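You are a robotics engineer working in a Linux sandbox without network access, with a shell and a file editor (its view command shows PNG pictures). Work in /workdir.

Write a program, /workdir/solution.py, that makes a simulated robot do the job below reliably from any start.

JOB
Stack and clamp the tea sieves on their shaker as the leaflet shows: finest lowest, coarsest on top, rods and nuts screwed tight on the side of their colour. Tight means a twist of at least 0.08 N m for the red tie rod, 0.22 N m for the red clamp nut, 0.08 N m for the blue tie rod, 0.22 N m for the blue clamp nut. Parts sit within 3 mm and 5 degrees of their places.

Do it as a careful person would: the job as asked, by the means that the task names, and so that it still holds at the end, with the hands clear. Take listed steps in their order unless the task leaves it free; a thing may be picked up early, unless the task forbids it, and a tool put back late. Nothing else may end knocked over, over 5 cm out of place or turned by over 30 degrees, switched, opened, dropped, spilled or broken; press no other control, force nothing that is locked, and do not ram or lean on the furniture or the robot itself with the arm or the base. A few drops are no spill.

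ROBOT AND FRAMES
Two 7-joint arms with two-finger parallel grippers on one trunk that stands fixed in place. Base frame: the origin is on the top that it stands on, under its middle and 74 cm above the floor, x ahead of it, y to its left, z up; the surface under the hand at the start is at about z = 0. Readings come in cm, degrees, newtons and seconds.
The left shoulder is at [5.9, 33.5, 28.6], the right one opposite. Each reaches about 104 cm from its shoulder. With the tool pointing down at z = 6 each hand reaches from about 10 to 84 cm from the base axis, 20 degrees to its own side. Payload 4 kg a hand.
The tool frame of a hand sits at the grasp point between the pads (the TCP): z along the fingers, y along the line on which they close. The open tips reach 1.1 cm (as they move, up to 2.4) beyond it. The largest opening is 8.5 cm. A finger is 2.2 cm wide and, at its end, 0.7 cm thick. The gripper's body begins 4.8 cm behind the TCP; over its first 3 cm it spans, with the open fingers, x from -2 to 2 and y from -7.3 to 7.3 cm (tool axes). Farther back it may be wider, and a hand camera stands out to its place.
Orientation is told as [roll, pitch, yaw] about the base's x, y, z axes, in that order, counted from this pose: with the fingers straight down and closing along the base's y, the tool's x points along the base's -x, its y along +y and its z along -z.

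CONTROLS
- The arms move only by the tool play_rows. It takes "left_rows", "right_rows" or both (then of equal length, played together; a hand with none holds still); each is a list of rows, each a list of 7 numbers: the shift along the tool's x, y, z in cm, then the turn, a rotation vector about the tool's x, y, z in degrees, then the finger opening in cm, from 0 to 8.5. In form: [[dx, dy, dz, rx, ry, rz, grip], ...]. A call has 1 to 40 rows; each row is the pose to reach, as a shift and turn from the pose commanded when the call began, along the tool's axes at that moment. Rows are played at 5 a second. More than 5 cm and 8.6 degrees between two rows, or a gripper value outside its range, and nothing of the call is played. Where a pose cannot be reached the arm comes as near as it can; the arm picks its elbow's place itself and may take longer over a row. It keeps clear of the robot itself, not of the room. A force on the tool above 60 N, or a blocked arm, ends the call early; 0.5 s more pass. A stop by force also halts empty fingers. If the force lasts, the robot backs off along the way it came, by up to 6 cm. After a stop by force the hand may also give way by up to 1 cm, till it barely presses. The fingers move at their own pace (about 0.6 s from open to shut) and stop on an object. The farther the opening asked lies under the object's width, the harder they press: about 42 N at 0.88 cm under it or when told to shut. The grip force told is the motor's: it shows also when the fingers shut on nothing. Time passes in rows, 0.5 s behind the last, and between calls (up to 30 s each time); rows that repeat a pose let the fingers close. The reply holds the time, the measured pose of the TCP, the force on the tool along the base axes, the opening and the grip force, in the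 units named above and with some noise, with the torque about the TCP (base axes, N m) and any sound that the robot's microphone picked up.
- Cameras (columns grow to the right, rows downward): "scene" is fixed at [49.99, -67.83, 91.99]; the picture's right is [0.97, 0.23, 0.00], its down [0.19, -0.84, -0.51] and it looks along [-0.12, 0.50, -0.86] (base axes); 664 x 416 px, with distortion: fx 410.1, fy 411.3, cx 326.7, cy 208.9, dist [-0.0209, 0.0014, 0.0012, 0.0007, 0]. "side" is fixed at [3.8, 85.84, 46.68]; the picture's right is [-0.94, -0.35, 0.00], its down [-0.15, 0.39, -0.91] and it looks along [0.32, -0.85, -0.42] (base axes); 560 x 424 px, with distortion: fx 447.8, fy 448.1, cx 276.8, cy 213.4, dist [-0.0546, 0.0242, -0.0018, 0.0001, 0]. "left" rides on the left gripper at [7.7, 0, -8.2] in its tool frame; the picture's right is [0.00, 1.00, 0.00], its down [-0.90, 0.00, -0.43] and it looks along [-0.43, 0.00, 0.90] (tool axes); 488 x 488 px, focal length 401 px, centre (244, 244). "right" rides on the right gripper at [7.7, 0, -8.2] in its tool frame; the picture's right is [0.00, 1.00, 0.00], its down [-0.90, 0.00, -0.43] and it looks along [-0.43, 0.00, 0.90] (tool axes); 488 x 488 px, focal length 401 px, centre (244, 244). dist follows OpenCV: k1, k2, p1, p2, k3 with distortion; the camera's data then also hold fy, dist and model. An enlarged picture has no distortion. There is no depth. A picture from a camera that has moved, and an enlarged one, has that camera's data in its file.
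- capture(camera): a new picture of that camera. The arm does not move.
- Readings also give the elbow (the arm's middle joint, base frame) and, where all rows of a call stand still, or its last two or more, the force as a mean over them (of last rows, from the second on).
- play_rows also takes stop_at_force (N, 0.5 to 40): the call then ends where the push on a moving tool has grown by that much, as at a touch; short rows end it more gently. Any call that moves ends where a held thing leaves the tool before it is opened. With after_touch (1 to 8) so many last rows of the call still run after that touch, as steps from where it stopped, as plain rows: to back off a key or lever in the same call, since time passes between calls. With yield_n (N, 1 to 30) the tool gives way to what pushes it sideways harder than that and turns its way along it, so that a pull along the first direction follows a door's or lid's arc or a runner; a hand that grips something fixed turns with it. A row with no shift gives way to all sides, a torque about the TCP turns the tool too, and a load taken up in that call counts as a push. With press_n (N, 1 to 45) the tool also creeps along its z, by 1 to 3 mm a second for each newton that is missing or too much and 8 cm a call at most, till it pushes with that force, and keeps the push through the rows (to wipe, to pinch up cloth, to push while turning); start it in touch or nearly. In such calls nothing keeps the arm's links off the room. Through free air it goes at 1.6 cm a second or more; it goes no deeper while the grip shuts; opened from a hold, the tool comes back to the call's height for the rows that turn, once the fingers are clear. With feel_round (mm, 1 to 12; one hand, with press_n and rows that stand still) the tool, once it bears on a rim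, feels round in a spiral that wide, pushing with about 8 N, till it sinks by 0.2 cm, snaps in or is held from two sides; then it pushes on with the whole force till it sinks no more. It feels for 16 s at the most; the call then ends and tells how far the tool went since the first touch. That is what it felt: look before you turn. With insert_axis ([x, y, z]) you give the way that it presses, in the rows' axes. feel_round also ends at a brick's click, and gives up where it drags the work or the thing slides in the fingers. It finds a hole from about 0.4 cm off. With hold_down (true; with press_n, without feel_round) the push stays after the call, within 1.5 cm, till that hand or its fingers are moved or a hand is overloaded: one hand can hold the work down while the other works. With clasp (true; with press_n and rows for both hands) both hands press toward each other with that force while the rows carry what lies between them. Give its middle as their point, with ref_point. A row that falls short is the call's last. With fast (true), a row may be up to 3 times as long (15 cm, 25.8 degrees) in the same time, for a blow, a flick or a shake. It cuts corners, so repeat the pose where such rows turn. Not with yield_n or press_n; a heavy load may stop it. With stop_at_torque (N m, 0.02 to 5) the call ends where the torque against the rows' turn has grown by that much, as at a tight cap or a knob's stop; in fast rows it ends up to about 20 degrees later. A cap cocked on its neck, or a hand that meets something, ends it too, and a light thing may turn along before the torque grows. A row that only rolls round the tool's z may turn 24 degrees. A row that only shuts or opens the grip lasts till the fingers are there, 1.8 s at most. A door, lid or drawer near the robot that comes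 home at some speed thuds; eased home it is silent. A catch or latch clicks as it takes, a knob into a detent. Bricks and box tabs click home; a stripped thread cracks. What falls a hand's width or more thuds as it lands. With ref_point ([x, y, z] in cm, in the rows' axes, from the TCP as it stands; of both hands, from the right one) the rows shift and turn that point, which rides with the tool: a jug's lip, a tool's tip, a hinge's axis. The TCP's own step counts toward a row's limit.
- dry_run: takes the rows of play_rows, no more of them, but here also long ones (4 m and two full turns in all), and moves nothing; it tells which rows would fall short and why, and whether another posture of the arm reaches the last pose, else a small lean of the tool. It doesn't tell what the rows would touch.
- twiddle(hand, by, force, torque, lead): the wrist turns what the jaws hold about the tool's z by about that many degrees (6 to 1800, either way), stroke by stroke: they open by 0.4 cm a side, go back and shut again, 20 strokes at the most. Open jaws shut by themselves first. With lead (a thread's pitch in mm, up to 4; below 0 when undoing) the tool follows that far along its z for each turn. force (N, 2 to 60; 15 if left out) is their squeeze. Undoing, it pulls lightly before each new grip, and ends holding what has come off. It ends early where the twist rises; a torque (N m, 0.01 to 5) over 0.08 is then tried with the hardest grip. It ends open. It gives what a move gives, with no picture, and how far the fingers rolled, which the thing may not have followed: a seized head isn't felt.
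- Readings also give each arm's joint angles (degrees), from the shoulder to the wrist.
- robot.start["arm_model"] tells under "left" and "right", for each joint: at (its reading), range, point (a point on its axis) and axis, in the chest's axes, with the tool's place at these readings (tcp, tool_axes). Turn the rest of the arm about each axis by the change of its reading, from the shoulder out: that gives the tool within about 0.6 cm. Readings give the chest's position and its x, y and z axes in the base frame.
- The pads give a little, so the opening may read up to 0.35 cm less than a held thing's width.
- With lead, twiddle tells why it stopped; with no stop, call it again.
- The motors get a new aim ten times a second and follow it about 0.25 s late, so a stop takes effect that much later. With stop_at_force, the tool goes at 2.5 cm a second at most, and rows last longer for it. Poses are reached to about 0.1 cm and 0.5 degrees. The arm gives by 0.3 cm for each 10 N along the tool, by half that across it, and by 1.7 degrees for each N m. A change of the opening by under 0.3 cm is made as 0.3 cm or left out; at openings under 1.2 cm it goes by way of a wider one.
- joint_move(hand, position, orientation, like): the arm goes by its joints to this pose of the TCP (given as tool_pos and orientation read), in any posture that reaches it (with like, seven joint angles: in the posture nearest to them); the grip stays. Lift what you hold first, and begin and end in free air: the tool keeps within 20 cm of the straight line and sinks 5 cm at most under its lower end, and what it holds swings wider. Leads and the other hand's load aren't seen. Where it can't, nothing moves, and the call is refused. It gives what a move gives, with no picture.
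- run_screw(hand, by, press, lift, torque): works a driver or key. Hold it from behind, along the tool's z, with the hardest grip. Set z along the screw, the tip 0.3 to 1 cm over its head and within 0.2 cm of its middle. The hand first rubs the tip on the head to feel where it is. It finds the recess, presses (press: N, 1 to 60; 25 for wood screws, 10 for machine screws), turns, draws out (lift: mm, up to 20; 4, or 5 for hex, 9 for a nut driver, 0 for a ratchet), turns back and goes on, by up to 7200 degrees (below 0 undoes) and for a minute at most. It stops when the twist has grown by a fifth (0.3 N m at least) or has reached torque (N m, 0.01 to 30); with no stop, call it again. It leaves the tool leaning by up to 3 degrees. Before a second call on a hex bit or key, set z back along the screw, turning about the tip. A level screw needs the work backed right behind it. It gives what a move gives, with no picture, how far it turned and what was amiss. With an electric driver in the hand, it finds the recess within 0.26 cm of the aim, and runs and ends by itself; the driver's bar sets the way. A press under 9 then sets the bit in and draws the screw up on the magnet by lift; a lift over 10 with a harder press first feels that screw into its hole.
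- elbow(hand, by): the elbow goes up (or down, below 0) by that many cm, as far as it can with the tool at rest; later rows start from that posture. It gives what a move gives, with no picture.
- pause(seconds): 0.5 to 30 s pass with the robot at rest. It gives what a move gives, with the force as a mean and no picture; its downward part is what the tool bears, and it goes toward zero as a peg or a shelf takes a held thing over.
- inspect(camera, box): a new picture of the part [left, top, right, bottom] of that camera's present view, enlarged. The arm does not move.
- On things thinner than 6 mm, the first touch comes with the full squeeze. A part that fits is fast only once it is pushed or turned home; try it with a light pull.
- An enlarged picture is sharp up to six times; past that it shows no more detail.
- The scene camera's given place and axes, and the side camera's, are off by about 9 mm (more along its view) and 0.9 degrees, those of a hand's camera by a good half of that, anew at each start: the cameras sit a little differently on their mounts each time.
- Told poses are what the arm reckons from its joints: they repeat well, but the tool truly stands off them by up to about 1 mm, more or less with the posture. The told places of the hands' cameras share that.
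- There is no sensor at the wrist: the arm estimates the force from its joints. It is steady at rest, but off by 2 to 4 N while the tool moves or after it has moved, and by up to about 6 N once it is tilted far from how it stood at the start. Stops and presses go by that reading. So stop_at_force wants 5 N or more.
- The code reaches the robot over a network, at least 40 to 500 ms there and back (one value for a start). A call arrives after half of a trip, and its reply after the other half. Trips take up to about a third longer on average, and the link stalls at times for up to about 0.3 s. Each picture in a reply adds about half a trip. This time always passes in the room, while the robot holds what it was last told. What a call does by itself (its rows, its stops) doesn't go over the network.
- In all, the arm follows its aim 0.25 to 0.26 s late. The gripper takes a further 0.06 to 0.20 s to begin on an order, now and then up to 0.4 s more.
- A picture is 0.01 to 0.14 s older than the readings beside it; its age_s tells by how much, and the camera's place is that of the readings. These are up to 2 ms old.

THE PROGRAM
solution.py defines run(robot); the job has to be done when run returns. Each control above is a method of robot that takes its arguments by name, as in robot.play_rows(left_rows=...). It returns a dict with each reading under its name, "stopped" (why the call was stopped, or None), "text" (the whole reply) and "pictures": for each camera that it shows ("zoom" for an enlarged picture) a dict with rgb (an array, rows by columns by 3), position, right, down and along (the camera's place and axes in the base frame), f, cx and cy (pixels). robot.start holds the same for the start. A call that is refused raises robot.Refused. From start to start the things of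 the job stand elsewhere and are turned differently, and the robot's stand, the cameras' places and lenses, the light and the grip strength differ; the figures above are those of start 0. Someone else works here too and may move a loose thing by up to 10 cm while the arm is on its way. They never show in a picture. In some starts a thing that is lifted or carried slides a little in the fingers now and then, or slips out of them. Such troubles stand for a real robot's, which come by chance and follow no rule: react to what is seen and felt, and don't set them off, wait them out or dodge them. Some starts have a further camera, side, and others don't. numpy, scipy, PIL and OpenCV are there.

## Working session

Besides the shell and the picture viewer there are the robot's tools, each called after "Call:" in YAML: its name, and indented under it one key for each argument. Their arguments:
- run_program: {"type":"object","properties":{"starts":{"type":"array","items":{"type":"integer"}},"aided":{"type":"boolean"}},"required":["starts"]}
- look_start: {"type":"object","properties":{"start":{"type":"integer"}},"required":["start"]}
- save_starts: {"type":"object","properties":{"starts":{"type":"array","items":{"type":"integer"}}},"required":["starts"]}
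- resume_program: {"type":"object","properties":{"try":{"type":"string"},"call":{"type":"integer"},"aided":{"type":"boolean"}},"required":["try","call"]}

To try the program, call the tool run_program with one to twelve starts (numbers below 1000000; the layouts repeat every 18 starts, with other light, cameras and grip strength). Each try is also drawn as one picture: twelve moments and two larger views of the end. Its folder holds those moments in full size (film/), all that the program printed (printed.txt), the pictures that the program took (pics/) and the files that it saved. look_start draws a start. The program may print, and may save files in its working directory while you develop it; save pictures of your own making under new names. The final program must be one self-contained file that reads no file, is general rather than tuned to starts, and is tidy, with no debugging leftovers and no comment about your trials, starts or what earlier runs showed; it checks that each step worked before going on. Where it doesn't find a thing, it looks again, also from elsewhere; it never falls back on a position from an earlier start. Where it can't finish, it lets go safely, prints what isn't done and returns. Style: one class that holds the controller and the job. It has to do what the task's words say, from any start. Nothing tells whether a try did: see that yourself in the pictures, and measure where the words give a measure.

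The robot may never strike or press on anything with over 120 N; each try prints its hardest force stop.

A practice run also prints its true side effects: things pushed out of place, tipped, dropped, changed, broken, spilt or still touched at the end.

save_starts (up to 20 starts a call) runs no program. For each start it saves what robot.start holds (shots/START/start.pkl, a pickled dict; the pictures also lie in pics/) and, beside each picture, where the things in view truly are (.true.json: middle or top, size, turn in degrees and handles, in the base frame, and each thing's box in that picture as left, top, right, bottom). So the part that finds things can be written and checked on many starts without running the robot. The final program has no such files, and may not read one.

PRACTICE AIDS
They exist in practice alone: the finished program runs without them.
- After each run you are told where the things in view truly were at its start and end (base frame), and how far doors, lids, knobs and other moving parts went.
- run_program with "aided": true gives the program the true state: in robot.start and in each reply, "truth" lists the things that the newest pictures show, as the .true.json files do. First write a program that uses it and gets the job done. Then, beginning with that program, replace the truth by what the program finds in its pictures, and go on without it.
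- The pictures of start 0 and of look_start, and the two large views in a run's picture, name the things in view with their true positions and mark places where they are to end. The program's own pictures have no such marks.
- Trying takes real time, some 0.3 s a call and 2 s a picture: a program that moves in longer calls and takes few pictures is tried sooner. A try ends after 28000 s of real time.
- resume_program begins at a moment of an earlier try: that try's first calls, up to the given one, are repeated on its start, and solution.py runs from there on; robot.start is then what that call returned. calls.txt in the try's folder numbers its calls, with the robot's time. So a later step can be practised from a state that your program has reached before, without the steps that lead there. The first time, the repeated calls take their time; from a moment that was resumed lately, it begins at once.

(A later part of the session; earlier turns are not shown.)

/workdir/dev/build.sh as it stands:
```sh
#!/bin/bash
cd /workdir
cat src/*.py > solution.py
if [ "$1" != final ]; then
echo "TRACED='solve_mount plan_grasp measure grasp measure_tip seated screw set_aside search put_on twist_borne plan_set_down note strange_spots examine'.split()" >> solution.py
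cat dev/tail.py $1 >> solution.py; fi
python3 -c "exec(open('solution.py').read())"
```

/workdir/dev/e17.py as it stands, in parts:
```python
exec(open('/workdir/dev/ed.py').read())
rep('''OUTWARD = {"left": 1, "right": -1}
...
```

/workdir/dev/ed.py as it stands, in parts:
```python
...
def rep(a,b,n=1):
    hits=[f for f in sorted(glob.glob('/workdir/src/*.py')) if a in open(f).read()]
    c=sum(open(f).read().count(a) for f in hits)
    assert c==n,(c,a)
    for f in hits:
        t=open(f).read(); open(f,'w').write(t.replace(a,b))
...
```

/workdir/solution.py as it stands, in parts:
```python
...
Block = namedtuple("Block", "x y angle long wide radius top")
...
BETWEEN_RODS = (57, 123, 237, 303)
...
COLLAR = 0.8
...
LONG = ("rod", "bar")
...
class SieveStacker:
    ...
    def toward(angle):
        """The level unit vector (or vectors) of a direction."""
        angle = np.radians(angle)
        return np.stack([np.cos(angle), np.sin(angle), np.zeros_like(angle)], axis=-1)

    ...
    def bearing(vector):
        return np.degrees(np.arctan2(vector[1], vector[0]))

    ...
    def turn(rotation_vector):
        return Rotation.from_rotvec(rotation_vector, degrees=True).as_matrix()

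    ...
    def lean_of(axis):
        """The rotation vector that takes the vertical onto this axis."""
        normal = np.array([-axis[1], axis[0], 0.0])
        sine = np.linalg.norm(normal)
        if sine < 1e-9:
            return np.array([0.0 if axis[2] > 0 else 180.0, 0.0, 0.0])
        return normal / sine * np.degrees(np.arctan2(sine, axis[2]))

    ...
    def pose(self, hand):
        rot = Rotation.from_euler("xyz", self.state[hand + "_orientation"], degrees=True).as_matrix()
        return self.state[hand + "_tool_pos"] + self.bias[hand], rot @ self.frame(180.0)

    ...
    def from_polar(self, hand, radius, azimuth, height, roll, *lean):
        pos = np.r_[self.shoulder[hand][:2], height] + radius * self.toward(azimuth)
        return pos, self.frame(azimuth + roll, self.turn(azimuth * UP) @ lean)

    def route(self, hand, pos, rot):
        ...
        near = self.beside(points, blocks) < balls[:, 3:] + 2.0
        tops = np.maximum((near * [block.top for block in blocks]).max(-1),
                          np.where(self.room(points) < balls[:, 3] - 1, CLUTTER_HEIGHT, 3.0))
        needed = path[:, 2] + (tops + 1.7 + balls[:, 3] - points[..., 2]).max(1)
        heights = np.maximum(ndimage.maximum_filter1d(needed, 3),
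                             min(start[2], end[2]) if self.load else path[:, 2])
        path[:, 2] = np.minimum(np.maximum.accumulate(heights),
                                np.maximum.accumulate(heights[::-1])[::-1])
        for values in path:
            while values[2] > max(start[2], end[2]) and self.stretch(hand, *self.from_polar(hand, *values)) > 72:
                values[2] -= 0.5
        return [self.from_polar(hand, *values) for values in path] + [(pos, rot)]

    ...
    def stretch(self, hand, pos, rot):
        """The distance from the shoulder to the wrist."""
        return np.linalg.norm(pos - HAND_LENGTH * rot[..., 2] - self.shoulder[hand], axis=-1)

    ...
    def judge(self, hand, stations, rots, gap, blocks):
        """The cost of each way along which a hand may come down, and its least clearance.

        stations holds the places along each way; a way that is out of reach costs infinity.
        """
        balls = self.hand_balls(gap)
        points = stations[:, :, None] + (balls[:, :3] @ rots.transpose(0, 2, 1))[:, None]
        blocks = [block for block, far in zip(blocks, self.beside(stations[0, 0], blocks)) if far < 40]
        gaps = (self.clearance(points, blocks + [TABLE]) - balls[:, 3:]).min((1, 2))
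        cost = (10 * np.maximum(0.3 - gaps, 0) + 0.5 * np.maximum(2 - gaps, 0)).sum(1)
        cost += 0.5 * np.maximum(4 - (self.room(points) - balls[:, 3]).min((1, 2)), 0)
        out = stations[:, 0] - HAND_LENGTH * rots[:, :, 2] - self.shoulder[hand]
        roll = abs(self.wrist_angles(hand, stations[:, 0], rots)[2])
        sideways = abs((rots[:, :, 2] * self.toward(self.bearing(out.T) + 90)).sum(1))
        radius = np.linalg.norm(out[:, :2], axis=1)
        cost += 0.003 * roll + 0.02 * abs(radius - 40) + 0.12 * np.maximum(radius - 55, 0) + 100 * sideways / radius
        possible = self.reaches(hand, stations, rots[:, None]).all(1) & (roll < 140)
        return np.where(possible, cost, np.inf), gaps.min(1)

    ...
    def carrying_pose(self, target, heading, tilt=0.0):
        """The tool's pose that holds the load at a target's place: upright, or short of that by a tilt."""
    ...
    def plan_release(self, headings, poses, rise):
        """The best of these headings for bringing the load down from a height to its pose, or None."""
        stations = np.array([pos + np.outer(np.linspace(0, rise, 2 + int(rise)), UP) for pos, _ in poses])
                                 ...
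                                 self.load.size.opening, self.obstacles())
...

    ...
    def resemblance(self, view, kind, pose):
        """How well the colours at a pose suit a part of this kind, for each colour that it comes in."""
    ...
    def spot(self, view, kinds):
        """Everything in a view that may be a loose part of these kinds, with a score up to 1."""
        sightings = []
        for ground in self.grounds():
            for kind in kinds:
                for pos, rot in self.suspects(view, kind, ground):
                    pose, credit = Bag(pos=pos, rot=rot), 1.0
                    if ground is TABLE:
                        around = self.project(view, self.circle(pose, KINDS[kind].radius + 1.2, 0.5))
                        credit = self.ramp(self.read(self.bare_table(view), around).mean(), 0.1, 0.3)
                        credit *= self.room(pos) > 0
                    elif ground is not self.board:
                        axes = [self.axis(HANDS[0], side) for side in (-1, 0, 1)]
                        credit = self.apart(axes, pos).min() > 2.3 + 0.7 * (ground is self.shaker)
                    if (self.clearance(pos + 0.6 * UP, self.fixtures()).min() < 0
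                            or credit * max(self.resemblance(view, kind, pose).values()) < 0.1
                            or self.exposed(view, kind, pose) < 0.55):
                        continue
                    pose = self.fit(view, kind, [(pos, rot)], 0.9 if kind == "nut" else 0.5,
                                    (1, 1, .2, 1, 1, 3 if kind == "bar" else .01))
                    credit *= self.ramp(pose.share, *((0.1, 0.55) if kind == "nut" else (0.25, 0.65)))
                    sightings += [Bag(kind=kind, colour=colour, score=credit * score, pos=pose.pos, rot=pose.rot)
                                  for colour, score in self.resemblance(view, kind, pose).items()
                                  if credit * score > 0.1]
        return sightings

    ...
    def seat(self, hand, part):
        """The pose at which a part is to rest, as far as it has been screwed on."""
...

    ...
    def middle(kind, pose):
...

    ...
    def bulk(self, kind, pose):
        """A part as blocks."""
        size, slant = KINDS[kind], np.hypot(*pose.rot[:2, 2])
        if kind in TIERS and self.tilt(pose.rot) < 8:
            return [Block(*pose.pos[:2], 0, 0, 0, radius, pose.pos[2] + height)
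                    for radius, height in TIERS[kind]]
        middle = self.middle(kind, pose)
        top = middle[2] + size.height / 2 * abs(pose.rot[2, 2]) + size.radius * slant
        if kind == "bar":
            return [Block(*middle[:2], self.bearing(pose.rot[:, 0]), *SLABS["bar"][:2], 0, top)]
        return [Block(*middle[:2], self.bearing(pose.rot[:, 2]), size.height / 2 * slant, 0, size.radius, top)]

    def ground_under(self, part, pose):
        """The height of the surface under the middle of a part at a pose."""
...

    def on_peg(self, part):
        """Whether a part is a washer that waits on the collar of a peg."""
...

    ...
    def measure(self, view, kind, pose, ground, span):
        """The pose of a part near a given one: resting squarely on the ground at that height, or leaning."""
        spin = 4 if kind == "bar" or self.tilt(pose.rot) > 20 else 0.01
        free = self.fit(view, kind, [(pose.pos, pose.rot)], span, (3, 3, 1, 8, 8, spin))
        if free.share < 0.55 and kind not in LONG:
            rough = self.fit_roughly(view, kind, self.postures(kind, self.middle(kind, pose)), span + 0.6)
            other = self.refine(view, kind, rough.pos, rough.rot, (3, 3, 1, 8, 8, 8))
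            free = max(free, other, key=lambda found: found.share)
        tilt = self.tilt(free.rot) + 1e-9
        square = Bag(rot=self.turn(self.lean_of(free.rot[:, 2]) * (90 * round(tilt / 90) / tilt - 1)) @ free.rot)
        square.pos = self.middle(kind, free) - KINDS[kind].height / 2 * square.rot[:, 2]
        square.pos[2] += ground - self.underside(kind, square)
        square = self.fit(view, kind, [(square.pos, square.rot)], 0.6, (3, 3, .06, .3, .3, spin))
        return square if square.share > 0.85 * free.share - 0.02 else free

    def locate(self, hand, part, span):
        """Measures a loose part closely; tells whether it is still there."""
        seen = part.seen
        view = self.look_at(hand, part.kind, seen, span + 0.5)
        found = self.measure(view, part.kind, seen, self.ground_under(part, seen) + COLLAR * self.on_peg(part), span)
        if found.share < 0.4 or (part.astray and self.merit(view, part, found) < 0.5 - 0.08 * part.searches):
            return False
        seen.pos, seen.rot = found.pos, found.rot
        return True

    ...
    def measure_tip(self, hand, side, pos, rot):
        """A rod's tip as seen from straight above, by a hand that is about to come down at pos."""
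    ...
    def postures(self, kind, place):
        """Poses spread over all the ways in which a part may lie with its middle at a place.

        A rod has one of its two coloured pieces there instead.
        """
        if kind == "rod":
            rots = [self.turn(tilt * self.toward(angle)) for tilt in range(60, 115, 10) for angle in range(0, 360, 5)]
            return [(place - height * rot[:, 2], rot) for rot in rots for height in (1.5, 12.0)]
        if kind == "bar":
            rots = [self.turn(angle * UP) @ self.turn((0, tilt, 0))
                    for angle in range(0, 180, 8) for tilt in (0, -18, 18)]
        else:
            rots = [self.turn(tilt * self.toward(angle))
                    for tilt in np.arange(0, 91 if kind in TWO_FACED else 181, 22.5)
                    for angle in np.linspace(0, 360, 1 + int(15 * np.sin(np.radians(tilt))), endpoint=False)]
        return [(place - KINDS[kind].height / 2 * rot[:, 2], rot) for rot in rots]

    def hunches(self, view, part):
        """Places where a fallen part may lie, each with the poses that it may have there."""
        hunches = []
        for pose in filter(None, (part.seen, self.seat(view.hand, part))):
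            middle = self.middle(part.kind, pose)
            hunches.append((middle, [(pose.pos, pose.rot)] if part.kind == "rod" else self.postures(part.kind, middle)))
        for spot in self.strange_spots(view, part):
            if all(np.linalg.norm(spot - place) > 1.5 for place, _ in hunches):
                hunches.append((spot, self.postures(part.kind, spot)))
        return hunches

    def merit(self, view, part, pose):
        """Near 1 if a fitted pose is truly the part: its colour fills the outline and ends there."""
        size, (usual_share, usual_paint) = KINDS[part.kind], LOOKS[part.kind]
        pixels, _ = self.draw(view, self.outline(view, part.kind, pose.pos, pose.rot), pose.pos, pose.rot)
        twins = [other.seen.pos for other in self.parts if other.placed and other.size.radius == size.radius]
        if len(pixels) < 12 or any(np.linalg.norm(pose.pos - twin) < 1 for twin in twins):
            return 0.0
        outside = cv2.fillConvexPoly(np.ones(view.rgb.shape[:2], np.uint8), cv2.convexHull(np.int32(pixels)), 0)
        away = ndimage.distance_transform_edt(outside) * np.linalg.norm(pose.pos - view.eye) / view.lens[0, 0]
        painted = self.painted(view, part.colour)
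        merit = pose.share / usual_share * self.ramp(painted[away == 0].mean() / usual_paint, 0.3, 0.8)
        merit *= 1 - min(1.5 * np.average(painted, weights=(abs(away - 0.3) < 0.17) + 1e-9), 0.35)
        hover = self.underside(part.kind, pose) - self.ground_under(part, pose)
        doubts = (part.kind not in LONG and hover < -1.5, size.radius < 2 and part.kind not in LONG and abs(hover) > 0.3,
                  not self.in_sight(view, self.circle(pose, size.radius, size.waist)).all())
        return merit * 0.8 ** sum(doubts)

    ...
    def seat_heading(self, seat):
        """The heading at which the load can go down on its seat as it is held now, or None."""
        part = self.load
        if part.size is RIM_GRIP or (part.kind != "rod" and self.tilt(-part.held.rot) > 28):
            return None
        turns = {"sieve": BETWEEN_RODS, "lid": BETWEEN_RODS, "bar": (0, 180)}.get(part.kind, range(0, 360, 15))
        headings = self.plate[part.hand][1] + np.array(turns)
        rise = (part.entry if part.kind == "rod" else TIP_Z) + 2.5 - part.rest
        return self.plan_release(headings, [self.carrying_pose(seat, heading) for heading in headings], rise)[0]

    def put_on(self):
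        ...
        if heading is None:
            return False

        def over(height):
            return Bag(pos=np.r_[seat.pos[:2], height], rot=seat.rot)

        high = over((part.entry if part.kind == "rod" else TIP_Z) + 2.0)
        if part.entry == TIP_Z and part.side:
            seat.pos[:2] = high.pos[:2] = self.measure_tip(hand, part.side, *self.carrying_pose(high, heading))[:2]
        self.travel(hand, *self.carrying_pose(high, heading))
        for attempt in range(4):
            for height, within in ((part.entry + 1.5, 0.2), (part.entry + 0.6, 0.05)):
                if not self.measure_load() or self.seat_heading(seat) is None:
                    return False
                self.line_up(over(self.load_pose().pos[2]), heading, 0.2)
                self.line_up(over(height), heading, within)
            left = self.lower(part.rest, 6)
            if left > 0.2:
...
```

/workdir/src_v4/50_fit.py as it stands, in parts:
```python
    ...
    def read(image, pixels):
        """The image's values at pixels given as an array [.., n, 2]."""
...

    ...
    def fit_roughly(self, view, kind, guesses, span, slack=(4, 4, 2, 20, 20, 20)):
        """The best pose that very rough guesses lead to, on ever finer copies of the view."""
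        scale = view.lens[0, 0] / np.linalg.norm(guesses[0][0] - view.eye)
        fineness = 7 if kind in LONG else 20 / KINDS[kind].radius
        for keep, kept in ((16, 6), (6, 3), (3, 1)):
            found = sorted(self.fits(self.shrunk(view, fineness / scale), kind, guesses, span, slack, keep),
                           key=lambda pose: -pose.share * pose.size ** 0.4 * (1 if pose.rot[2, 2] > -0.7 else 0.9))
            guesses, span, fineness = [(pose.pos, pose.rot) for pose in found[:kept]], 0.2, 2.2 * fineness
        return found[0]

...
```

```bash
cd /workdir; cat > dev/e18.py <<'EOF'
exec(open('/workdir/dev/ed.py').read())
rep('''        for values in path:
            while values[2] > max(start[2], end[2]) and self.stretch(hand, *self.from_polar(hand, *values)) > 72:
''','''        for values in path:
            while (values[2] > max(start[2], end[2])
                   and self.stretch(hand, *self.from_polar(hand, *values)) > 72):
''')
rep('''        cost += 0.003 * roll + 0.02 * abs(radius - 40) + 0.12 * np.maximum(radius - 55, 0) + 100 * sideways / radius
''','''        cost += 0.003 * roll + 100 * sideways / radius
        cost += 0.02 * abs(radius - 40) + 0.12 * np.maximum(radius - 55, 0)
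''')
rep('''        scale = view.lens[0, 0] / np.linalg.norm(guesses[0][0] - view.eye)
''','''        def support(pose):
            return pose.share * pose.size ** 0.4 * (1 if pose.rot[2, 2] > -0.7 else 0.9)

        scale = view.lens[0, 0] / np.linalg.norm(guesses[0][0] - view.eye)
''')
rep('''key=lambda pose: -pose.share * pose.size ** 0.4 * (1 if pose.rot[2, 2] > -0.7 else 0.9))''','''key=support, reverse=True)''')
rep('''                    sightings += [Bag(kind=kind, colour=colour, score=credit * score, pos=pose.pos, rot=pose.rot)
                                  for colour, score in self.resemblance(view, kind, pose).items()
                                  if credit * score > 0.1]
''','''                    for colour, score in self.resemblance(view, kind, pose).items():
                        if credit * score > 0.1:
                            sightings.append(Bag(kind=kind, colour=colour, score=credit * score,
                                                 pos=pose.pos, rot=pose.rot))
''')
rep('''        return [Block(*middle[:2], self.bearing(pose.rot[:, 2]), size.height / 2 * slant, 0, size.radius, top)]
''','''        long = size.height / 2 * slant
        return [Block(*middle[:2], self.bearing(pose.rot[:, 2]), long, 0, size.radius, top)]
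''')
rep('''        square = Bag(rot=self.turn(self.lean_of(free.rot[:, 2]) * (90 * round(tilt / 90) / tilt - 1)) @ free.rot)
''','''        settling = self.lean_of(free.rot[:, 2]) * (90 * round(tilt / 90) / tilt - 1)
        square = Bag(rot=self.turn(settling) @ free.rot)
''')
rep('''        found = self.measure(view, part.kind, seen, self.ground_under(part, seen) + COLLAR * self.on_peg(part), span)
''','''        ground = self.ground_under(part, seen) + COLLAR * self.on_peg(part)
        found = self.measure(view, part.kind, seen, ground, span)
''')
rep('''            rots = [self.turn(tilt * self.toward(angle)) for tilt in range(60, 115, 10) for angle in range(0, 360, 5)]
''','''            rots = [self.turn(tilt * self.toward(angle))
                    for tilt in range(60, 115, 10) for angle in range(0, 360, 5)]
''')
rep('''            hunches.append((middle, [(pose.pos, pose.rot)] if part.kind == "rod" else self.postures(part.kind, middle)))
''','''            poses = [(pose.pos, pose.rot)] if part.kind == "rod" else self.postures(part.kind, middle)
            hunches.append((middle, poses))
''')
rep('''        outside = cv2.fillConvexPoly(np.ones(view.rgb.shape[:2], np.uint8), cv2.convexHull(np.int32(pixels)), 0)
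''','''        hull = cv2.convexHull(np.int32(pixels))
        outside = cv2.fillConvexPoly(np.ones(view.rgb.shape[:2], np.uint8), hull, 0)
''')
rep('''        doubts = (part.kind not in LONG and hover < -1.5, size.radius < 2 and part.kind not in LONG and abs(hover) > 0.3,
''','''        doubts = (part.kind not in LONG and hover < -1.5,
                  part.kind not in LONG and size.radius < 2 and abs(hover) > 0.3,
''')
rep('''        turns = {"sieve": BETWEEN_RODS, "lid": BETWEEN_RODS, "bar": (0, 180)}.get(part.kind, range(0, 360, 15))
        headings = self.plate[part.hand][1] + np.array(turns)
''','''        turns = {"sieve": BETWEEN_RODS, "lid": BETWEEN_RODS, "bar": (0, 180)}
        headings = self.plate[part.hand][1] + np.array(turns.get(part.kind, range(0, 360, 15)))
''')
rep('''        return self.plan_release(headings, [self.carrying_pose(seat, heading) for heading in headings], rise)[0]
''','''        poses = [self.carrying_pose(seat, heading) for heading in headings]
        return self.plan_release(headings, poses, rise)[0]
''')
rep('''            seat.pos[:2] = high.pos[:2] = self.measure_tip(hand, part.side, *self.carrying_pose(high, heading))[:2]
''','''            tip = self.measure_tip(hand, part.side, *self.carrying_pose(high, heading))
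            seat.pos[:2] = high.pos[:2] = tip[:2]
''')
t=open('src/50_fit.py').read(); open('src/50_fit.py','w').write('\n'+t.rstrip('\n')+'\n')
EOF
python3 dev/e18.py; dev/build.sh final; awk 'length($0)>110' solution.py; python3 -m pyflakes solution.py 2>&1 | head; grep -n -B2 -A1 -- '# -----' solution.py | head -50 | cut -c1-60; dev/build.sh
```

```text
python3.13: No module named pyflakes
162-        self.load = None
163-
164:    # --------------------------------------------------
165-
--
233-                + np.minimum(np.maximum(side, above), 0)
234-
235:    # --------------------------------------------------
236-
--
381-        self.parked[hand] = self.is_at(hand, pos, rot)
382-
383:    # --------------------------------------------------
384-
--
593-        return [places[i] for i in np.argsort(costs) if 
594-
595:    # --------------------------------------------------
596-
--
856-        return 2.4 - 5.715 + np.sqrt(5.715 ** 2 - (gap /
857-
858:    # --------------------------------------------------
859-
--
1132-            parts[row].seen = choices.get((row, place))
1133-
1134:    # -------------------------------------------------
1135-
--
1230-        self.map_clutter(self.obstacles(), 1.0)
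1231-
1232:    # -------------------------------------------------
1233-
--
1360-        return found.pos if found.share > 0.4 and self.
1361-
1362:    # -------------------------------------------------
1363-
--
1505-        raise LookupError(f"the {part.name} is nowhere 
1506-
1507:    # -------------------------------------------------
1508-
--
1738-        return [(pos, self.frame(heading - share * self
1739-
1740:    # -------------------------------------------------
1741-
```

Call:
run_program:
  starts: [108,109,110,111,112,113,114,115,116,117,118,119]

```text
start 108: the program ran to its end; ended at 2163 s after 768 calls; force stops 0; side effects: none; picture: runs/026_start108/film.png
truly, at the start (base frame, cm): steel receiver pan middle [49.3, 12.1, 1.3], turned 22.0 degrees; purple test sieve middle [30.6, 16.5, 1.3], turned -61.0 degrees; blue test sieve middle [12.6, -16.7, 1.3], turned -77.0 degrees; green test sieve middle [46.9, 39.2, 1.3], turned 13.0 degrees; yellow test sieve middle [12.1, 15.2, 1.3], turned 90.0 degrees; orange test sieve middle [14.6, -0.4, 1.3], turned 48.0 degrees; red test sieve middle [23.3, 37.4, 1.3], turned 124.0 degrees; sieve lid middle [54.3, 25.0, 1.4], turned -168.0 degrees; clamp bar middle [54.0, -35.0, 0.6], turned 11.0 degrees; rubber buffer middle [21.4, -8.8, 0.6], turned 109.0 degrees; brass washer middle [27.2, -23.9, 2.0], turned -97.0 degrees; rubber buffer middle [45.6, -52.6, 0.6], turned 87.0 degrees; brass washer middle [26.5, -29.8, 2.0], turned -97.0 degrees; red tie rod middle [32.8, -36.6, 10.1], turned -97.0 degrees; blue tie rod middle [32.1, -42.6, 10.1], turned -97.0 degrees; red clamp nut middle [49.3, -19.5, 0.8], turned 146.0 degrees
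truly, at the end (base frame, cm): steel receiver pan middle [34.5, -5.0, 6.2], turned -73.0 degrees; purple test sieve middle [34.4, -5.0, 8.1], turned -13.0 degrees; blue test sieve middle [34.5, -5.0, 10.0], turned -29.0 degrees; green test sieve middle [34.5, -5.0, 11.9], turned -28.0 degrees; yellow test sieve middle [34.5, -5.0, 13.8], turned 42.0 degrees; orange test sieve middle [34.5, -5.0, 15.7], turned 61.0 degrees; red test sieve middle [34.5, -5.0, 17.6], turned 72.0 degrees; sieve lid middle [34.5, -5.0, 19.6], turned 170.0 degrees; clamp bar middle [34.4, -5.0, 19.8], turned 90.0 degrees; rubber buffer middle [34.4, 2.1, 21.0], turned 85.0 degrees; brass washer middle [34.4, 2.1, 21.8], turned -80.0 degrees; rubber buffer middle [34.5, -12.0, 21.0], turned 157.0 degrees; brass washer middle [34.5, -12.0, 21.8], turned -78.0 degrees; red tie rod middle [34.5, 2.0, 14.2], turned 2.0 degrees; blue tie rod middle [34.5, -12.0, 14.2], turned -48.0 degrees; red clamp nut middle [34.5, 2.0, 22.8], turned -20.0 degrees

start 109: the program ran to its end; ended at 2171 s after 788 calls; force stops 0; side effects: none; picture: runs/026_start109/film.png
truly, at the start (base frame, cm): steel receiver pan middle [49.0, 28.8, 1.3], turned -122.0 degrees; purple test sieve middle [30.5, 32.9, 1.3], turned -14.0 degrees; blue test sieve middle [14.9, 13.8, 1.3], turned -16.0 degrees; green test sieve middle [41.7, 62.9, 1.3], turned 127.0 degrees; yellow test sieve middle [22.2, 46.6, 1.3], turned 18.0 degrees; orange test sieve middle [49.0, 7.5, 1.3], turned 139.0 degrees; red test sieve middle [9.0, 62.0, 1.3], turned -150.0 degrees; sieve lid middle [47.0, 49.8, 1.4], turned -142.0 degrees; clamp bar middle [47.5, -14.2, 0.6], turned 66.0 degrees; rubber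 buffer middle [35.5, -29.0, 0.6], turned 74.0 degrees; brass washer middle [25.2, -5.6, 2.0], turned -88.0 degrees; rubber buffer middle [15.2, -8.0, 0.6], turned 4.0 degrees; brass washer middle [25.3, -11.6, 2.0], turned -88.0 degrees; red tie rod middle [32.5, -17.4, 10.1], turned -88.0 degrees; blue tie rod middle [32.7, -23.4, 10.1], turned -88.0 degrees; red clamp nut middle [35.3, -1.6, 1.4], turned -23.0 degrees
truly, at the end (base frame, cm): steel receiver pan middle [34.5, 15.0, 6.2], turned -11.0 degrees; purple test sieve middle [34.5, 15.0, 8.1], turned -74.0 degrees; blue test sieve middle [34.5, 15.1, 10.0], turned -64.0 degrees; green test sieve middle [34.5, 15.1, 11.9], turned 57.0 degrees; yellow test sieve middle [34.5, 15.0, 13.8], turned -51.0 degrees; orange test sieve middle [34.5, 15.1, 15.7], turned -111.0 degrees; red test sieve middle [34.5, 15.0, 17.6], turned 97.0 degrees; sieve lid middle [34.6, 15.0, 19.6], turned 166.0 degrees; clamp bar middle [34.5, 15.1, 19.8], turned -90.0 degrees; rubber buffer middle [34.4, 7.9, 21.0], turned -147.0 degrees; brass washer middle [34.5, 22.1, 21.8], turned -43.0 degrees; brass washer middle [34.4, 8.0, 21.8], turned -109.0 degrees; red tie rod middle [34.5, 22.0, 14.2], turned -73.0 degrees; blue tie rod middle [34.5, 8.0, 14.2], turned -46.0 degrees; red clamp nut middle [34.5, 22.0, 22.8], turned -109.0 degrees; blue clamp nut middle [34.5, 8.0, 22.8], turned -157.0 degrees

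start 110: the program ran to its end; ended at 2361 s after 752 calls; force stops 0; side effects: none; picture: runs/026_start110/film.png
truly, at the start (base frame, cm): steel receiver pan middle [38.8, 23.0, 1.3], turned -106.0 degrees; purple test sieve middle [44.0, 46.9, 1.3], turned -100.0 degrees; blue test sieve middle [21.3, 33.8, 1.3], turned -177.0 degrees; green test sieve middle [20.4, 21.7, 1.3], turned 178.0 degrees; yellow test sieve middle [17.6, 6.0, 1.3], turned -74.0 degrees; orange test sieve middle [50.0, 13.7, 1.3], turned 15.0 degrees; red test sieve middle [35.6, 34.4, 1.3], turned -12.0 degrees; sieve lid middle [53.8, 33.5, 1.4], turned -140.0 degrees; clamp bar middle [50.7, -13.0, 0.6], turned -75.0 degrees; rubber buffer middle [8.5, -25.0, 0.6], turned -37.0 degrees; brass washer middle [28.9, -14.7, 2.0], turned -93.0 degrees; rubber buffer middle [43.1, -15.3, 0.6], turned -33.0 degrees; brass washer middle [28.5, -20.7, 2.0], turned -93.0 degrees; red tie rod middle [35.2, -27.1, 10.1], turned -93.0 degrees; blue tie rod middle [34.8, -33.1, 10.1], turned -93.0 degrees; red clamp nut middle [50.3, 4.2, 0.8], turned -127.0 degrees
truly, at the end (base frame, cm): steel receiver pan middle [34.4, 5.0, 6.2], turned -103.0 degrees; purple test sieve middle [34.5, 5.0, 8.1], turned -152.0 degrees; blue test sieve middle [34.5, 5.0, 10.0], turned 149.0 degrees; green test sieve middle [34.5, 5.0, 11.9], turned 139.0 degrees; yellow test sieve middle [34.5, 5.0, 13.8], turned -113.0 degrees; orange test sieve middle [34.5, 5.0, 15.7], turned 126.0 degrees; red test sieve middle [34.5, 5.0, 17.6], turned -45.0 degrees; sieve lid middle [34.5, 5.0, 19.6], turned -173.0 degrees; clamp bar middle [34.5, 5.1, 19.8], turned -89.0 degrees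; brass washer middle [34.5, 12.1, 21.8], turned -71.0 degrees; rubber buffer middle [34.5, -2.0, 21.0], turned -3.0 degrees; brass washer middle [34.4, -2.0, 21.8], turned -76.0 degrees; red tie rod middle [34.5, 12.0, 14.2], turned -78.0 degrees; blue tie rod middle [34.5, -2.0, 14.2], turned -48.0 degrees; red clamp nut middle [34.5, 12.0, 22.8], turned -142.0 degrees; blue clamp nut middle [34.5, -2.0, 22.8], turned 14.0 degrees

start 111: the program ran to its end; ended at 2210 s after 785 calls; force stops 0; side effects: none; picture: runs/026_start111/film.png
truly, at the start (base frame, cm): steel receiver pan middle [55.7, 12.7, 1.3], turned -21.0 degrees; purple test sieve middle [35.0, 26.6, 1.3], turned -21.0 degrees; blue test sieve middle [15.1, 3.9, 1.3], turned 165.0 degrees; green test sieve middle [42.4, 42.3, 1.3], turned -121.0 degrees; yellow test sieve middle [21.8, 26.8, 1.3], turned 64.0 degrees; orange test sieve middle [33.1, 12.6, 1.3], turned 77.0 degrees; red test sieve middle [24.5, 39.1, 1.3], turned -107.0 degrees; sieve lid middle [53.7, 29.2, 1.4], turned 62.0 degrees; clamp bar middle [48.8, -7.1, 0.6], turned -103.0 degrees; rubber buffer middle [22.6, -5.2, 0.6], turned 117.0 degrees; brass washer middle [28.9, -21.2, 2.0], turned -85.0 degrees; rubber buffer middle [13.0, -7.9, 0.6], turned -150.0 degrees; brass washer middle [29.5, -27.2, 2.0], turned -85.0 degrees; red tie rod middle [37.0, -32.5, 10.1], turned -85.0 degrees; blue tie rod middle [37.5, -38.5, 10.1], turned -85.0 degrees; red clamp nut middle [19.6, -37.5, 0.8], turned 46.0 degrees
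truly, at the end (base frame, cm): steel receiver pan middle [34.5, -5.0, 6.2], turned -117.0 degrees; purple test sieve middle [34.5, -5.0, 8.1], turned -45.0 degrees; blue test sieve middle [34.5, -5.0, 10.0], turned 135.0 degrees; green test sieve middle [34.5, -5.0, 11.9], turned -172.0 degrees; yellow test sieve middle [34.4, -5.0, 13.8], turned 124.0 degrees; orange test sieve middle [34.5, -5.0, 15.7], turned 80.0 degrees; red test sieve middle [34.5, -5.0, 17.6], turned 89.0 degrees; sieve lid middle [34.5, -5.0, 19.6], turned 29.0 degrees; clamp bar middle [34.4, -5.0, 19.8], turned -90.0 degrees; rubber buffer middle [34.5, 2.1, 21.0], turned -125.0 degrees; brass washer middle [34.5, 2.1, 21.8], turned 10.0 degrees; rubber buffer middle [34.5, -12.0, 21.0], turned -135.0 degrees; brass washer middle [34.5, -12.1, 21.8], turned -79.0 degrees; red tie rod middle [34.5, 2.0, 14.2], turned 4.0 degrees; blue tie rod middle [34.5, -12.0, 14.2], turned -46.0 degrees; red clamp nut middle [34.5, 2.0, 22.8], turned 41.0 degrees

start 112: the program ran to its end; ended at 2462 s after 967 calls; force stops 0; side effects: none; picture: runs/026_start112/film.png
truly, at the start (base frame, cm): steel receiver pan middle [56.4, 21.1, 1.3], turned -1.0 degrees; purple test sieve middle [36.0, 30.3, 1.3], turned -79.0 degrees; blue test sieve middle [15.4, 0.8, 1.3], turned -109.0 degrees; green test sieve middle [27.5, 45.3, 1.3], turned 136.0 degrees; yellow test sieve middle [21.4, 12.7, 1.3], turned 86.0 degrees; orange test sieve middle [32.1, 16.7, 1.3], turned 173.0 degrees; red test sieve middle [19.5, 31.3, 1.3], turned -103.0 degrees; sieve lid middle [54.4, 32.7, 1.4], turned -61.0 degrees; clamp bar middle [50.1, 1.3, 0.6], turned 86.0 degrees; rubber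 buffer middle [48.3, -43.1, 0.6], turned 112.0 degrees; brass washer middle [22.6, -25.9, 2.0], turned -92.0 degrees; rubber buffer middle [23.5, -38.6, 1.6], turned -109.0 degrees; brass washer middle [22.4, -31.9, 2.0], turned -92.0 degrees; red tie rod middle [29.3, -38.1, 10.1], turned -92.0 degrees; blue tie rod middle [29.1, -44.1, 10.1], turned -92.0 degrees; red clamp nut middle [47.4, 6.5, 1.1], turned 112.0 degrees
truly, at the end (base frame, cm): steel receiver pan middle [34.6, -5.0, 6.2], turned -24.0 degrees; purple test sieve middle [34.5, -5.0, 8.1], turned -104.0 degrees; blue test sieve middle [34.5, -5.1, 10.0], turned -121.0 degrees; green test sieve middle [34.5, -5.0, 11.9], turned 109.0 degrees; yellow test sieve middle [34.5, -5.0, 13.8], turned 47.0 degrees; orange test sieve middle [34.5, -5.0, 15.7], turned 176.0 degrees; red test sieve middle [34.5, -5.0, 17.6], turned -162.0 degrees; sieve lid middle [34.5, -5.0, 19.6], turned -94.0 degrees; clamp bar middle [34.5, -5.1, 19.8], turned 90.0 degrees; rubber buffer middle [34.5, 2.1, 21.0], turned 152.0 degrees; brass washer middle [34.5, -12.1, 21.8], turned -170.0 degrees; rubber buffer middle [34.4, -12.1, 21.0], turned -26.0 degrees; red tie rod middle [34.5, 2.0, 14.2], turned -10.0 degrees; blue tie rod middle [34.5, -12.0, 14.2], turned -35.0 degrees; red clamp nut middle [34.5, 2.0, 22.8], turned -14.0 degrees; blue clamp nut middle [34.5, -12.0, 22.8], turned -136.0 degrees

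start 113: the program ran to its end; ended at 2095 s after 761 calls; force stops 0; side effects: none; picture: runs/026_start113/film.png
truly, at the start (base frame, cm): steel receiver pan middle [42.5, 26.0, 1.3], turned -13.0 degrees; purple test sieve middle [30.8, 28.8, 1.3], turned -45.0 degrees; blue test sieve middle [32.2, 17.9, 1.3], turned -178.0 degrees; green test sieve middle [30.7, 40.7, 1.3], turned -49.0 degrees; yellow test sieve middle [18.4, 18.0, 1.3], turned -22.0 degrees; orange test sieve middle [47.6, -2.0, 1.3], turned 119.0 degrees; red test sieve middle [17.9, 44.4, 1.3], turned 132.0 degrees; sieve lid middle [49.1, 39.4, 1.4], turned 133.0 degrees; clamp bar middle [38.3, -22.6, 0.6], turned -69.0 degrees; rubber buffer middle [45.2, -37.0, 0.6], turned 106.0 degrees; brass washer middle [19.6, -21.8, 2.0], turned -87.0 degrees; rubber buffer middle [54.0, -30.0, 0.6], turned 58.0 degrees; brass washer middle [20.0, -27.8, 2.0], turned -87.0 degrees; red tie rod middle [27.3, -33.4, 10.1], turned -87.0 degrees; blue tie rod middle [27.7, -39.4, 10.1], turned -87.0 degrees; red clamp nut middle [12.2, 1.4, 0.8], turned 107.0 degrees
truly, at the end (base frame, cm): steel receiver pan middle [29.5, -0.1, 6.2], turned -38.0 degrees; purple test sieve middle [29.5, -0.1, 8.1], turned -60.0 degrees; blue test sieve middle [29.5, -0.1, 10.0], turned -176.0 degrees; green test sieve middle [29.5, -0.1, 11.9], turned -99.0 degrees; orange test sieve middle [29.5, -0.1, 15.7], turned 7.0 degrees; red test sieve middle [29.5, -0.1, 17.6], turned 58.0 degrees; sieve lid middle [29.5, -0.1, 19.6], turned 91.0 degrees; clamp bar middle [29.6, 0.0, 19.8], turned 90.0 degrees; rubber buffer middle [29.5, -7.1, 21.0], turned 173.0 degrees; brass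 washer middle [29.4, -7.0, 21.8], turned -62.0 degrees; red tie rod middle [29.5, 7.0, 14.2], turned 19.0 degrees; blue tie rod middle [29.5, -7.0, 14.2], turned -23.0 degrees; red clamp nut middle [29.5, 7.0, 22.8], turned -33.0 degrees; blue clamp nut middle [29.5, -7.0, 22.8], turned 172.0 degrees; peg board middle [23.7, -30.6, 1.1], turned -87.0 degrees

start 114: the program ran to its end; ended at 2233 s after 773 calls; force stops 0; side effects: none; picture: runs/026_start114/film.png
truly, at the start (base frame, cm): steel receiver pan middle [16.0, -22.4, 1.3], turned -159.0 degrees; purple test sieve middle [29.5, -4.7, 1.3], turned 86.0 degrees; blue test sieve middle [49.0, -6.3, 1.3], turned -176.0 degrees; green test sieve middle [53.5, 19.5, 1.3], turned 117.0 degrees; yellow test sieve middle [33.3, 9.4, 1.3], turned 96.0 degrees; orange test sieve middle [17.0, -10.6, 1.3], turned -27.0 degrees; red test sieve middle [14.7, 18.8, 1.3], turned 53.0 degrees; sieve lid middle [57.5, 6.7, 1.4], turned 163.0 degrees; clamp bar middle [51.4, -33.2, 0.6], turned 101.0 degrees; rubber buffer middle [40.5, -44.0, 0.6], turned 58.0 degrees; brass washer middle [23.9, -43.9, 2.0], turned -87.0 degrees; rubber buffer middle [8.7, -42.9, 0.6], turned 53.0 degrees; brass washer middle [24.2, -49.9, 2.0], turned -87.0 degrees; red tie rod middle [31.6, -55.4, 10.1], turned -87.0 degrees; blue tie rod middle [31.9, -61.4, 10.1], turned -87.0 degrees; red clamp nut middle [40.7, -49.0, 0.8], turned -79.0 degrees
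truly, at the end (base frame, cm): steel receiver pan middle [34.5, -25.1, 6.2], turned -174.0 degrees; purple test sieve middle [34.5, -25.1, 8.1], turned 66.0 degrees; blue test sieve middle [34.5, -25.1, 10.0], turned -179.0 degrees; green test sieve middle [34.5, -25.1, 11.9], turned 104.0 degrees; yellow test sieve middle [34.5, -25.0, 13.8], turned 75.0 degrees; orange test sieve middle [34.4, -25.1, 15.7], turned -56.0 degrees; red test sieve middle [34.4, -25.1, 17.6], turned 14.0 degrees; sieve lid middle [34.5, -25.1, 19.6], turned 78.0 degrees; clamp bar middle [34.5, -25.1, 19.8], turned -90.0 degrees; rubber buffer middle [34.5, -18.0, 21.0], turned 176.0 degrees; brass washer middle [34.4, -18.0, 21.8], turned -21.0 degrees; rubber buffer middle [34.5, -32.1, 21.0], turned 117.0 degrees; brass washer middle [34.4, -32.1, 21.8], turned -40.0 degrees; red tie rod middle [34.5, -18.0, 14.2], turned -11.0 degrees; blue tie rod middle [34.5, -32.0, 14.2], turned -41.0 degrees; red clamp nut middle [34.5, -18.0, 22.8], turned -165.0 degrees

start 115: the program ran to its end; ended at 2315 s after 793 calls; force stops 0; side effects: none; picture: runs/026_start115/film.png
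truly, at the start (base frame, cm): steel receiver pan middle [50.1, 23.6, 1.3], turned 68.0 degrees; purple test sieve middle [17.1, 32.4, 1.3], turned -5.0 degrees; blue test sieve middle [18.7, 17.3, 1.3], turned 82.0 degrees; green test sieve middle [47.8, 74.5, 1.3], turned -137.0 degrees; yellow test sieve middle [22.9, 53.5, 1.3], turned -74.0 degrees; orange test sieve middle [38.1, 46.9, 1.3], turned 179.0 degrees; red test sieve middle [10.2, 66.4, 1.3], turned -73.0 degrees; sieve lid middle [56.4, 53.6, 1.4], turned -51.0 degrees; clamp bar middle [54.1, -3.4, 0.6], turned -4.0 degrees; rubber buffer middle [12.0, 8.2, 0.6], turned 160.0 degrees; brass washer middle [26.7, 6.2, 2.0], turned -88.0 degrees; rubber buffer middle [41.7, 8.2, 0.6], turned -178.0 degrees; brass washer middle [27.0, 0.2, 2.0], turned -88.0 degrees; red tie rod middle [34.2, -5.5, 10.1], turned -88.0 degrees; blue tie rod middle [34.5, -11.5, 10.1], turned -88.0 degrees; red clamp nut middle [49.5, -15.8, 0.8], turned -133.0 degrees
truly, at the end (base frame, cm): steel receiver pan middle [34.5, 25.0, 6.2], turned -180.0 degrees; purple test sieve middle [34.5, 25.0, 8.1], turned -74.0 degrees; blue test sieve middle [34.5, 24.9, 10.0], turned 100.0 degrees; green test sieve middle [34.4, 24.9, 11.9], turned 28.0 degrees; yellow test sieve middle [34.4, 25.0, 13.8], turned -153.0 degrees; orange test sieve middle [34.4, 25.0, 15.7], turned 115.0 degrees; red test sieve middle [34.4, 25.0, 17.6], turned 174.0 degrees; sieve lid middle [34.5, 25.0, 19.6], turned 142.0 degrees; clamp bar middle [34.4, 24.9, 19.8], turned -90.0 degrees; rubber buffer middle [34.5, 18.0, 21.0], turned 131.0 degrees; brass washer middle [34.4, 32.1, 21.8], turned -36.0 degrees; rubber buffer middle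 [34.5, 32.0, 21.0], turned -142.0 degrees; brass washer middle [34.4, 18.0, 21.8], turned -66.0 degrees; red tie rod middle [34.5, 32.0, 14.2], turned -34.0 degrees; blue tie rod middle [34.5, 18.0, 14.2], turned -64.0 degrees; red clamp nut middle [34.5, 32.0, 22.8], turned 148.0 degrees

start 116: the program ran to its end; ended at 2098 s after 745 calls; force stops 0; side effects: none; picture: runs/026_start116/film.png
truly, at the start (base frame, cm): steel receiver pan middle [44.7, 5.3, 1.3], turned -119.0 degrees; purple test sieve middle [16.9, 14.0, 1.3], turned 119.0 degrees; blue test sieve middle [12.7, -2.1, 1.3], turned -23.0 degrees; green test sieve middle [29.0, 14.5, 1.3], turned 76.0 degrees; yellow test sieve middle [32.2, -1.0, 1.3], turned 7.0 degrees; orange test sieve middle [15.1, -23.6, 1.3], turned -115.0 degrees; red test sieve middle [3.5, 19.0, 1.3], turned 75.0 degrees; sieve lid middle [44.5, 20.4, 1.4], turned 6.0 degrees; clamp bar middle [14.2, -55.8, 0.6], turned 12.0 degrees; rubber buffer middle [27.2, -64.3, 0.6], turned -62.0 degrees; brass washer middle [30.7, -36.3, 2.0], turned -85.0 degrees; rubber buffer middle [9.0, -43.3, 0.6], turned -76.0 degrees; brass washer middle [31.2, -42.3, 2.0], turned -85.0 degrees; red tie rod middle [38.7, -47.7, 10.1], turned -85.0 degrees; blue tie rod middle [39.2, -53.7, 10.1], turned -85.0 degrees; red clamp nut middle [7.3, -10.7, 0.8], turned -170.0 degrees
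truly, at the end (base frame, cm): steel receiver pan middle [29.5, -20.0, 6.2], turned -125.0 degrees; purple test sieve middle [29.4, -20.1, 8.1], turned 71.0 degrees; blue test sieve middle [29.5, -20.0, 10.0], turned 64.0 degrees; green test sieve middle [29.4, -20.0, 11.9], turned 79.0 degrees; yellow test sieve middle [29.4, -20.0, 13.8], turned -14.0 degrees; orange test sieve middle [29.5, -20.0, 15.7], turned 1.0 degrees; red test sieve middle [29.5, -20.1, 17.6], turned -108.0 degrees; sieve lid middle [29.5, -20.0, 19.6], turned -9.0 degrees; clamp bar middle [29.4, -20.0, 19.8], turned 90.0 degrees; rubber buffer middle [29.5, -13.0, 21.0], turned 39.0 degrees; brass washer middle [29.5, -12.9, 21.8], turned -14.0 degrees; rubber buffer middle [29.5, -27.0, 21.0], turned 14.0 degrees; brass washer middle [29.5, -27.0, 21.8], turned -55.0 degrees; red tie rod middle [29.5, -13.0, 14.2], turned 5.0 degrees; blue tie rod middle [29.5, -27.0, 14.2], turned -34.0 degrees; red clamp nut middle [29.5, -13.0, 22.8], turned 107.0 degrees

start 117: the program ran to its end; ended at 2539 s after 936 calls; force stops 0; side effects: none; picture: runs/026_start117/film.png
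truly, at the start (base frame, cm): steel receiver pan middle [47.9, 5.5, 1.3], turned -91.0 degrees; purple test sieve middle [33.5, 8.2, 1.3], turned -38.0 degrees; blue test sieve middle [15.0, -8.2, 1.3], turned -155.0 degrees; green test sieve middle [31.2, 27.7, 1.3], turned -108.0 degrees; yellow test sieve middle [20.9, 10.9, 1.3], turned -43.0 degrees; orange test sieve middle [46.0, -34.4, 1.3], turned 57.0 degrees; red test sieve middle [8.7, 17.4, 1.3], turned -2.0 degrees; sieve lid middle [54.9, 19.6, 1.4], turned -128.0 degrees; clamp bar middle [42.3, -54.8, 0.6], turned 116.0 degrees; rubber buffer middle [54.0, -41.3, 0.6], turned 94.0 degrees; brass washer middle [23.4, -34.4, 2.0], turned -101.0 degrees; rubber buffer middle [22.6, -23.5, 0.6], turned 36.0 degrees; brass washer middle [22.2, -40.3, 2.0], turned -101.0 degrees; red tie rod middle [28.0, -47.5, 10.1], turned -101.0 degrees; blue tie rod middle [26.9, -53.4, 10.1], turned -101.0 degrees; red clamp nut middle [15.4, -17.9, 0.8], turned -49.0 degrees
truly, at the end (base frame, cm): steel receiver pan middle [47.9, 5.5, 1.3], turned -91.0 degrees; purple test sieve middle [33.5, 8.2, 1.3], turned -38.0 degrees; blue test sieve middle [15.0, -8.2, 1.3], turned -155.0 degrees; green test sieve middle [31.2, 27.7, 1.3], turned -108.0 degrees; yellow test sieve middle [20.9, 10.9, 1.3], turned -43.0 degrees; orange test sieve middle [46.0, -34.4, 1.3], turned 57.0 degrees; red test sieve middle [8.7, 17.4, 1.3], turned -2.0 degrees; sieve lid middle [54.9, 19.6, 1.4], turned -128.0 degrees; clamp bar middle [42.3, -54.8, 0.6], turned 116.0 degrees; rubber buffer middle [54.0, -41.3, 0.6], turned 94.0 degrees; brass washer middle [23.3, -34.4, 2.0], turned -101.0 degrees; rubber buffer middle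 [22.6, -23.5, 0.6], turned 36.0 degrees; brass washer middle [22.2, -40.3, 2.0], turned -101.0 degrees; red tie rod middle [31.9, -9.7, 14.2], turned 18.0 degrees; blue tie rod middle [33.8, -23.5, 14.9], turned -36.0 degrees; red clamp nut middle [15.4, -17.9, 0.8], turned -49.0 degrees

start 118: the program ran to its end; ended at 2312 s after 776 calls; force stops 0; side effects: none; picture: runs/026_start118/film.png
truly, at the start (base frame, cm): steel receiver pan middle [39.5, 32.0, 1.3], turned -79.0 degrees; purple test sieve middle [36.7, 46.0, 1.3], turned -81.0 degrees; blue test sieve middle [18.5, 31.0, 1.3], turned 5.0 degrees; green test sieve middle [40.6, 59.3, 1.3], turned -55.0 degrees; yellow test sieve middle [23.8, 44.4, 1.3], turned -50.0 degrees; orange test sieve middle [14.3, 19.4, 1.3], turned -27.0 degrees; red test sieve middle [13.3, 56.6, 1.3], turned 165.0 degrees; sieve lid middle [56.7, 48.3, 1.4], turned 8.0 degrees; clamp bar middle [20.4, -28.5, 0.6], turned -177.0 degrees; rubber buffer middle [26.3, -2.4, 1.6], turned 34.0 degrees; brass washer middle [17.2, -2.0, 2.0], turned -85.0 degrees; rubber buffer middle [46.8, -0.6, 0.6], turned -156.0 degrees; brass washer middle [17.7, -8.0, 2.0], turned -85.0 degrees; red tie rod middle [25.3, -13.4, 10.1], turned -85.0 degrees; blue tie rod middle [25.8, -19.3, 10.1], turned -85.0 degrees; red clamp nut middle [13.6, 9.9, 0.8], turned -66.0 degrees
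truly, at the end (base frame, cm): steel receiver pan middle [34.4, 15.0, 6.2], turned -158.0 degrees; purple test sieve middle [34.4, 15.0, 8.1], turned -141.0 degrees; blue test sieve middle [34.4, 15.0, 10.0], turned -22.0 degrees; green test sieve middle [34.5, 15.0, 11.9], turned -124.0 degrees; yellow test sieve middle [34.5, 15.0, 13.8], turned -119.0 degrees; orange test sieve middle [34.4, 15.0, 15.7], turned -61.0 degrees; red test sieve middle [34.4, 15.0, 17.6], turned 62.0 degrees; sieve lid middle [34.4, 15.0, 19.6], turned -78.0 degrees; clamp bar middle [34.4, 14.9, 19.8], turned 90.0 degrees; rubber buffer middle [34.4, 8.0, 21.0], turned 5.0 degrees; brass washer middle [34.4, 8.0, 21.8], turned -58.0 degrees; rubber buffer middle [34.5, 21.9, 21.0], turned -62.0 degrees; brass washer middle [34.5, 22.0, 21.8], turned -18.0 degrees; red tie rod middle [34.5, 22.0, 14.2], turned -37.0 degrees; blue tie rod middle [34.5, 8.0, 14.2], turned -60.0 degrees; red clamp nut middle [34.5, 22.0, 22.8], turned 165.0 degrees

start 119: the program ran to its end; ended at 2309 s after 763 calls; force stops 0; side effects: none; picture: runs/026_start119/film.png
truly, at the start (base frame, cm): steel receiver pan middle [49.1, 3.9, 1.3], turned -89.0 degrees; purple test sieve middle [33.0, 13.9, 1.3], turned -51.0 degrees; blue test sieve middle [50.7, -9.1, 1.3], turned -107.0 degrees; green test sieve middle [43.8, 33.3, 1.3], turned -70.0 degrees; yellow test sieve middle [14.2, 3.5, 1.3], turned -71.0 degrees; orange test sieve middle [35.8, 3.0, 1.3], turned -45.0 degrees; red test sieve middle [7.9, 19.7, 1.3], turned -1.0 degrees; sieve lid middle [50.7, 18.5, 1.4], turned 52.0 degrees; clamp bar middle [44.6, -44.4, 0.6], turned -90.0 degrees; rubber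 buffer middle [11.2, -19.5, 0.6], turned -48.0 degrees; brass washer middle [30.1, -38.2, 2.0], turned -100.0 degrees; rubber buffer middle [17.8, -34.4, 0.6], turned -54.0 degrees; brass washer middle [29.0, -44.1, 2.0], turned -100.0 degrees; red tie rod middle [34.8, -51.2, 10.1], turned -100.0 degrees; blue tie rod middle [33.8, -57.1, 10.1], turned -100.0 degrees; red clamp nut middle [51.3, -48.1, 0.8], turned 87.0 degrees
truly, at the end (base frame, cm): steel receiver pan middle [34.5, -15.0, 6.2], turned 13.0 degrees; purple test sieve middle [34.5, -15.0, 8.1], turned -48.0 degrees; blue test sieve middle [34.5, -15.0, 10.0], turned 143.0 degrees; green test sieve middle [34.5, -15.0, 11.9], turned -103.0 degrees; yellow test sieve middle [34.5, -15.0, 13.8], turned -102.0 degrees; orange test sieve middle [34.5, -15.0, 15.7], turned -33.0 degrees; red test sieve middle [34.5, -15.0, 17.6], turned 76.0 degrees; sieve lid middle [34.5, -15.0, 19.6], turned 37.0 degrees; clamp bar middle [34.5, -14.9, 19.8], turned 90.0 degrees; rubber buffer middle [34.5, -7.9, 21.0], turned -60.0 degrees; brass washer middle [34.5, -7.9, 21.8], turned -83.0 degrees; rubber buffer middle [34.4, -22.0, 21.0], turned -27.0 degrees; brass washer middle [34.4, -22.0, 21.8], turned -59.0 degrees; red tie rod middle [34.5, -8.0, 14.2], turned -2.0 degrees; blue tie rod middle [34.5, -22.0, 14.2], turned -41.0 degrees; red clamp nut middle [34.5, -8.0, 22.8], turned 12.0 degrees
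```

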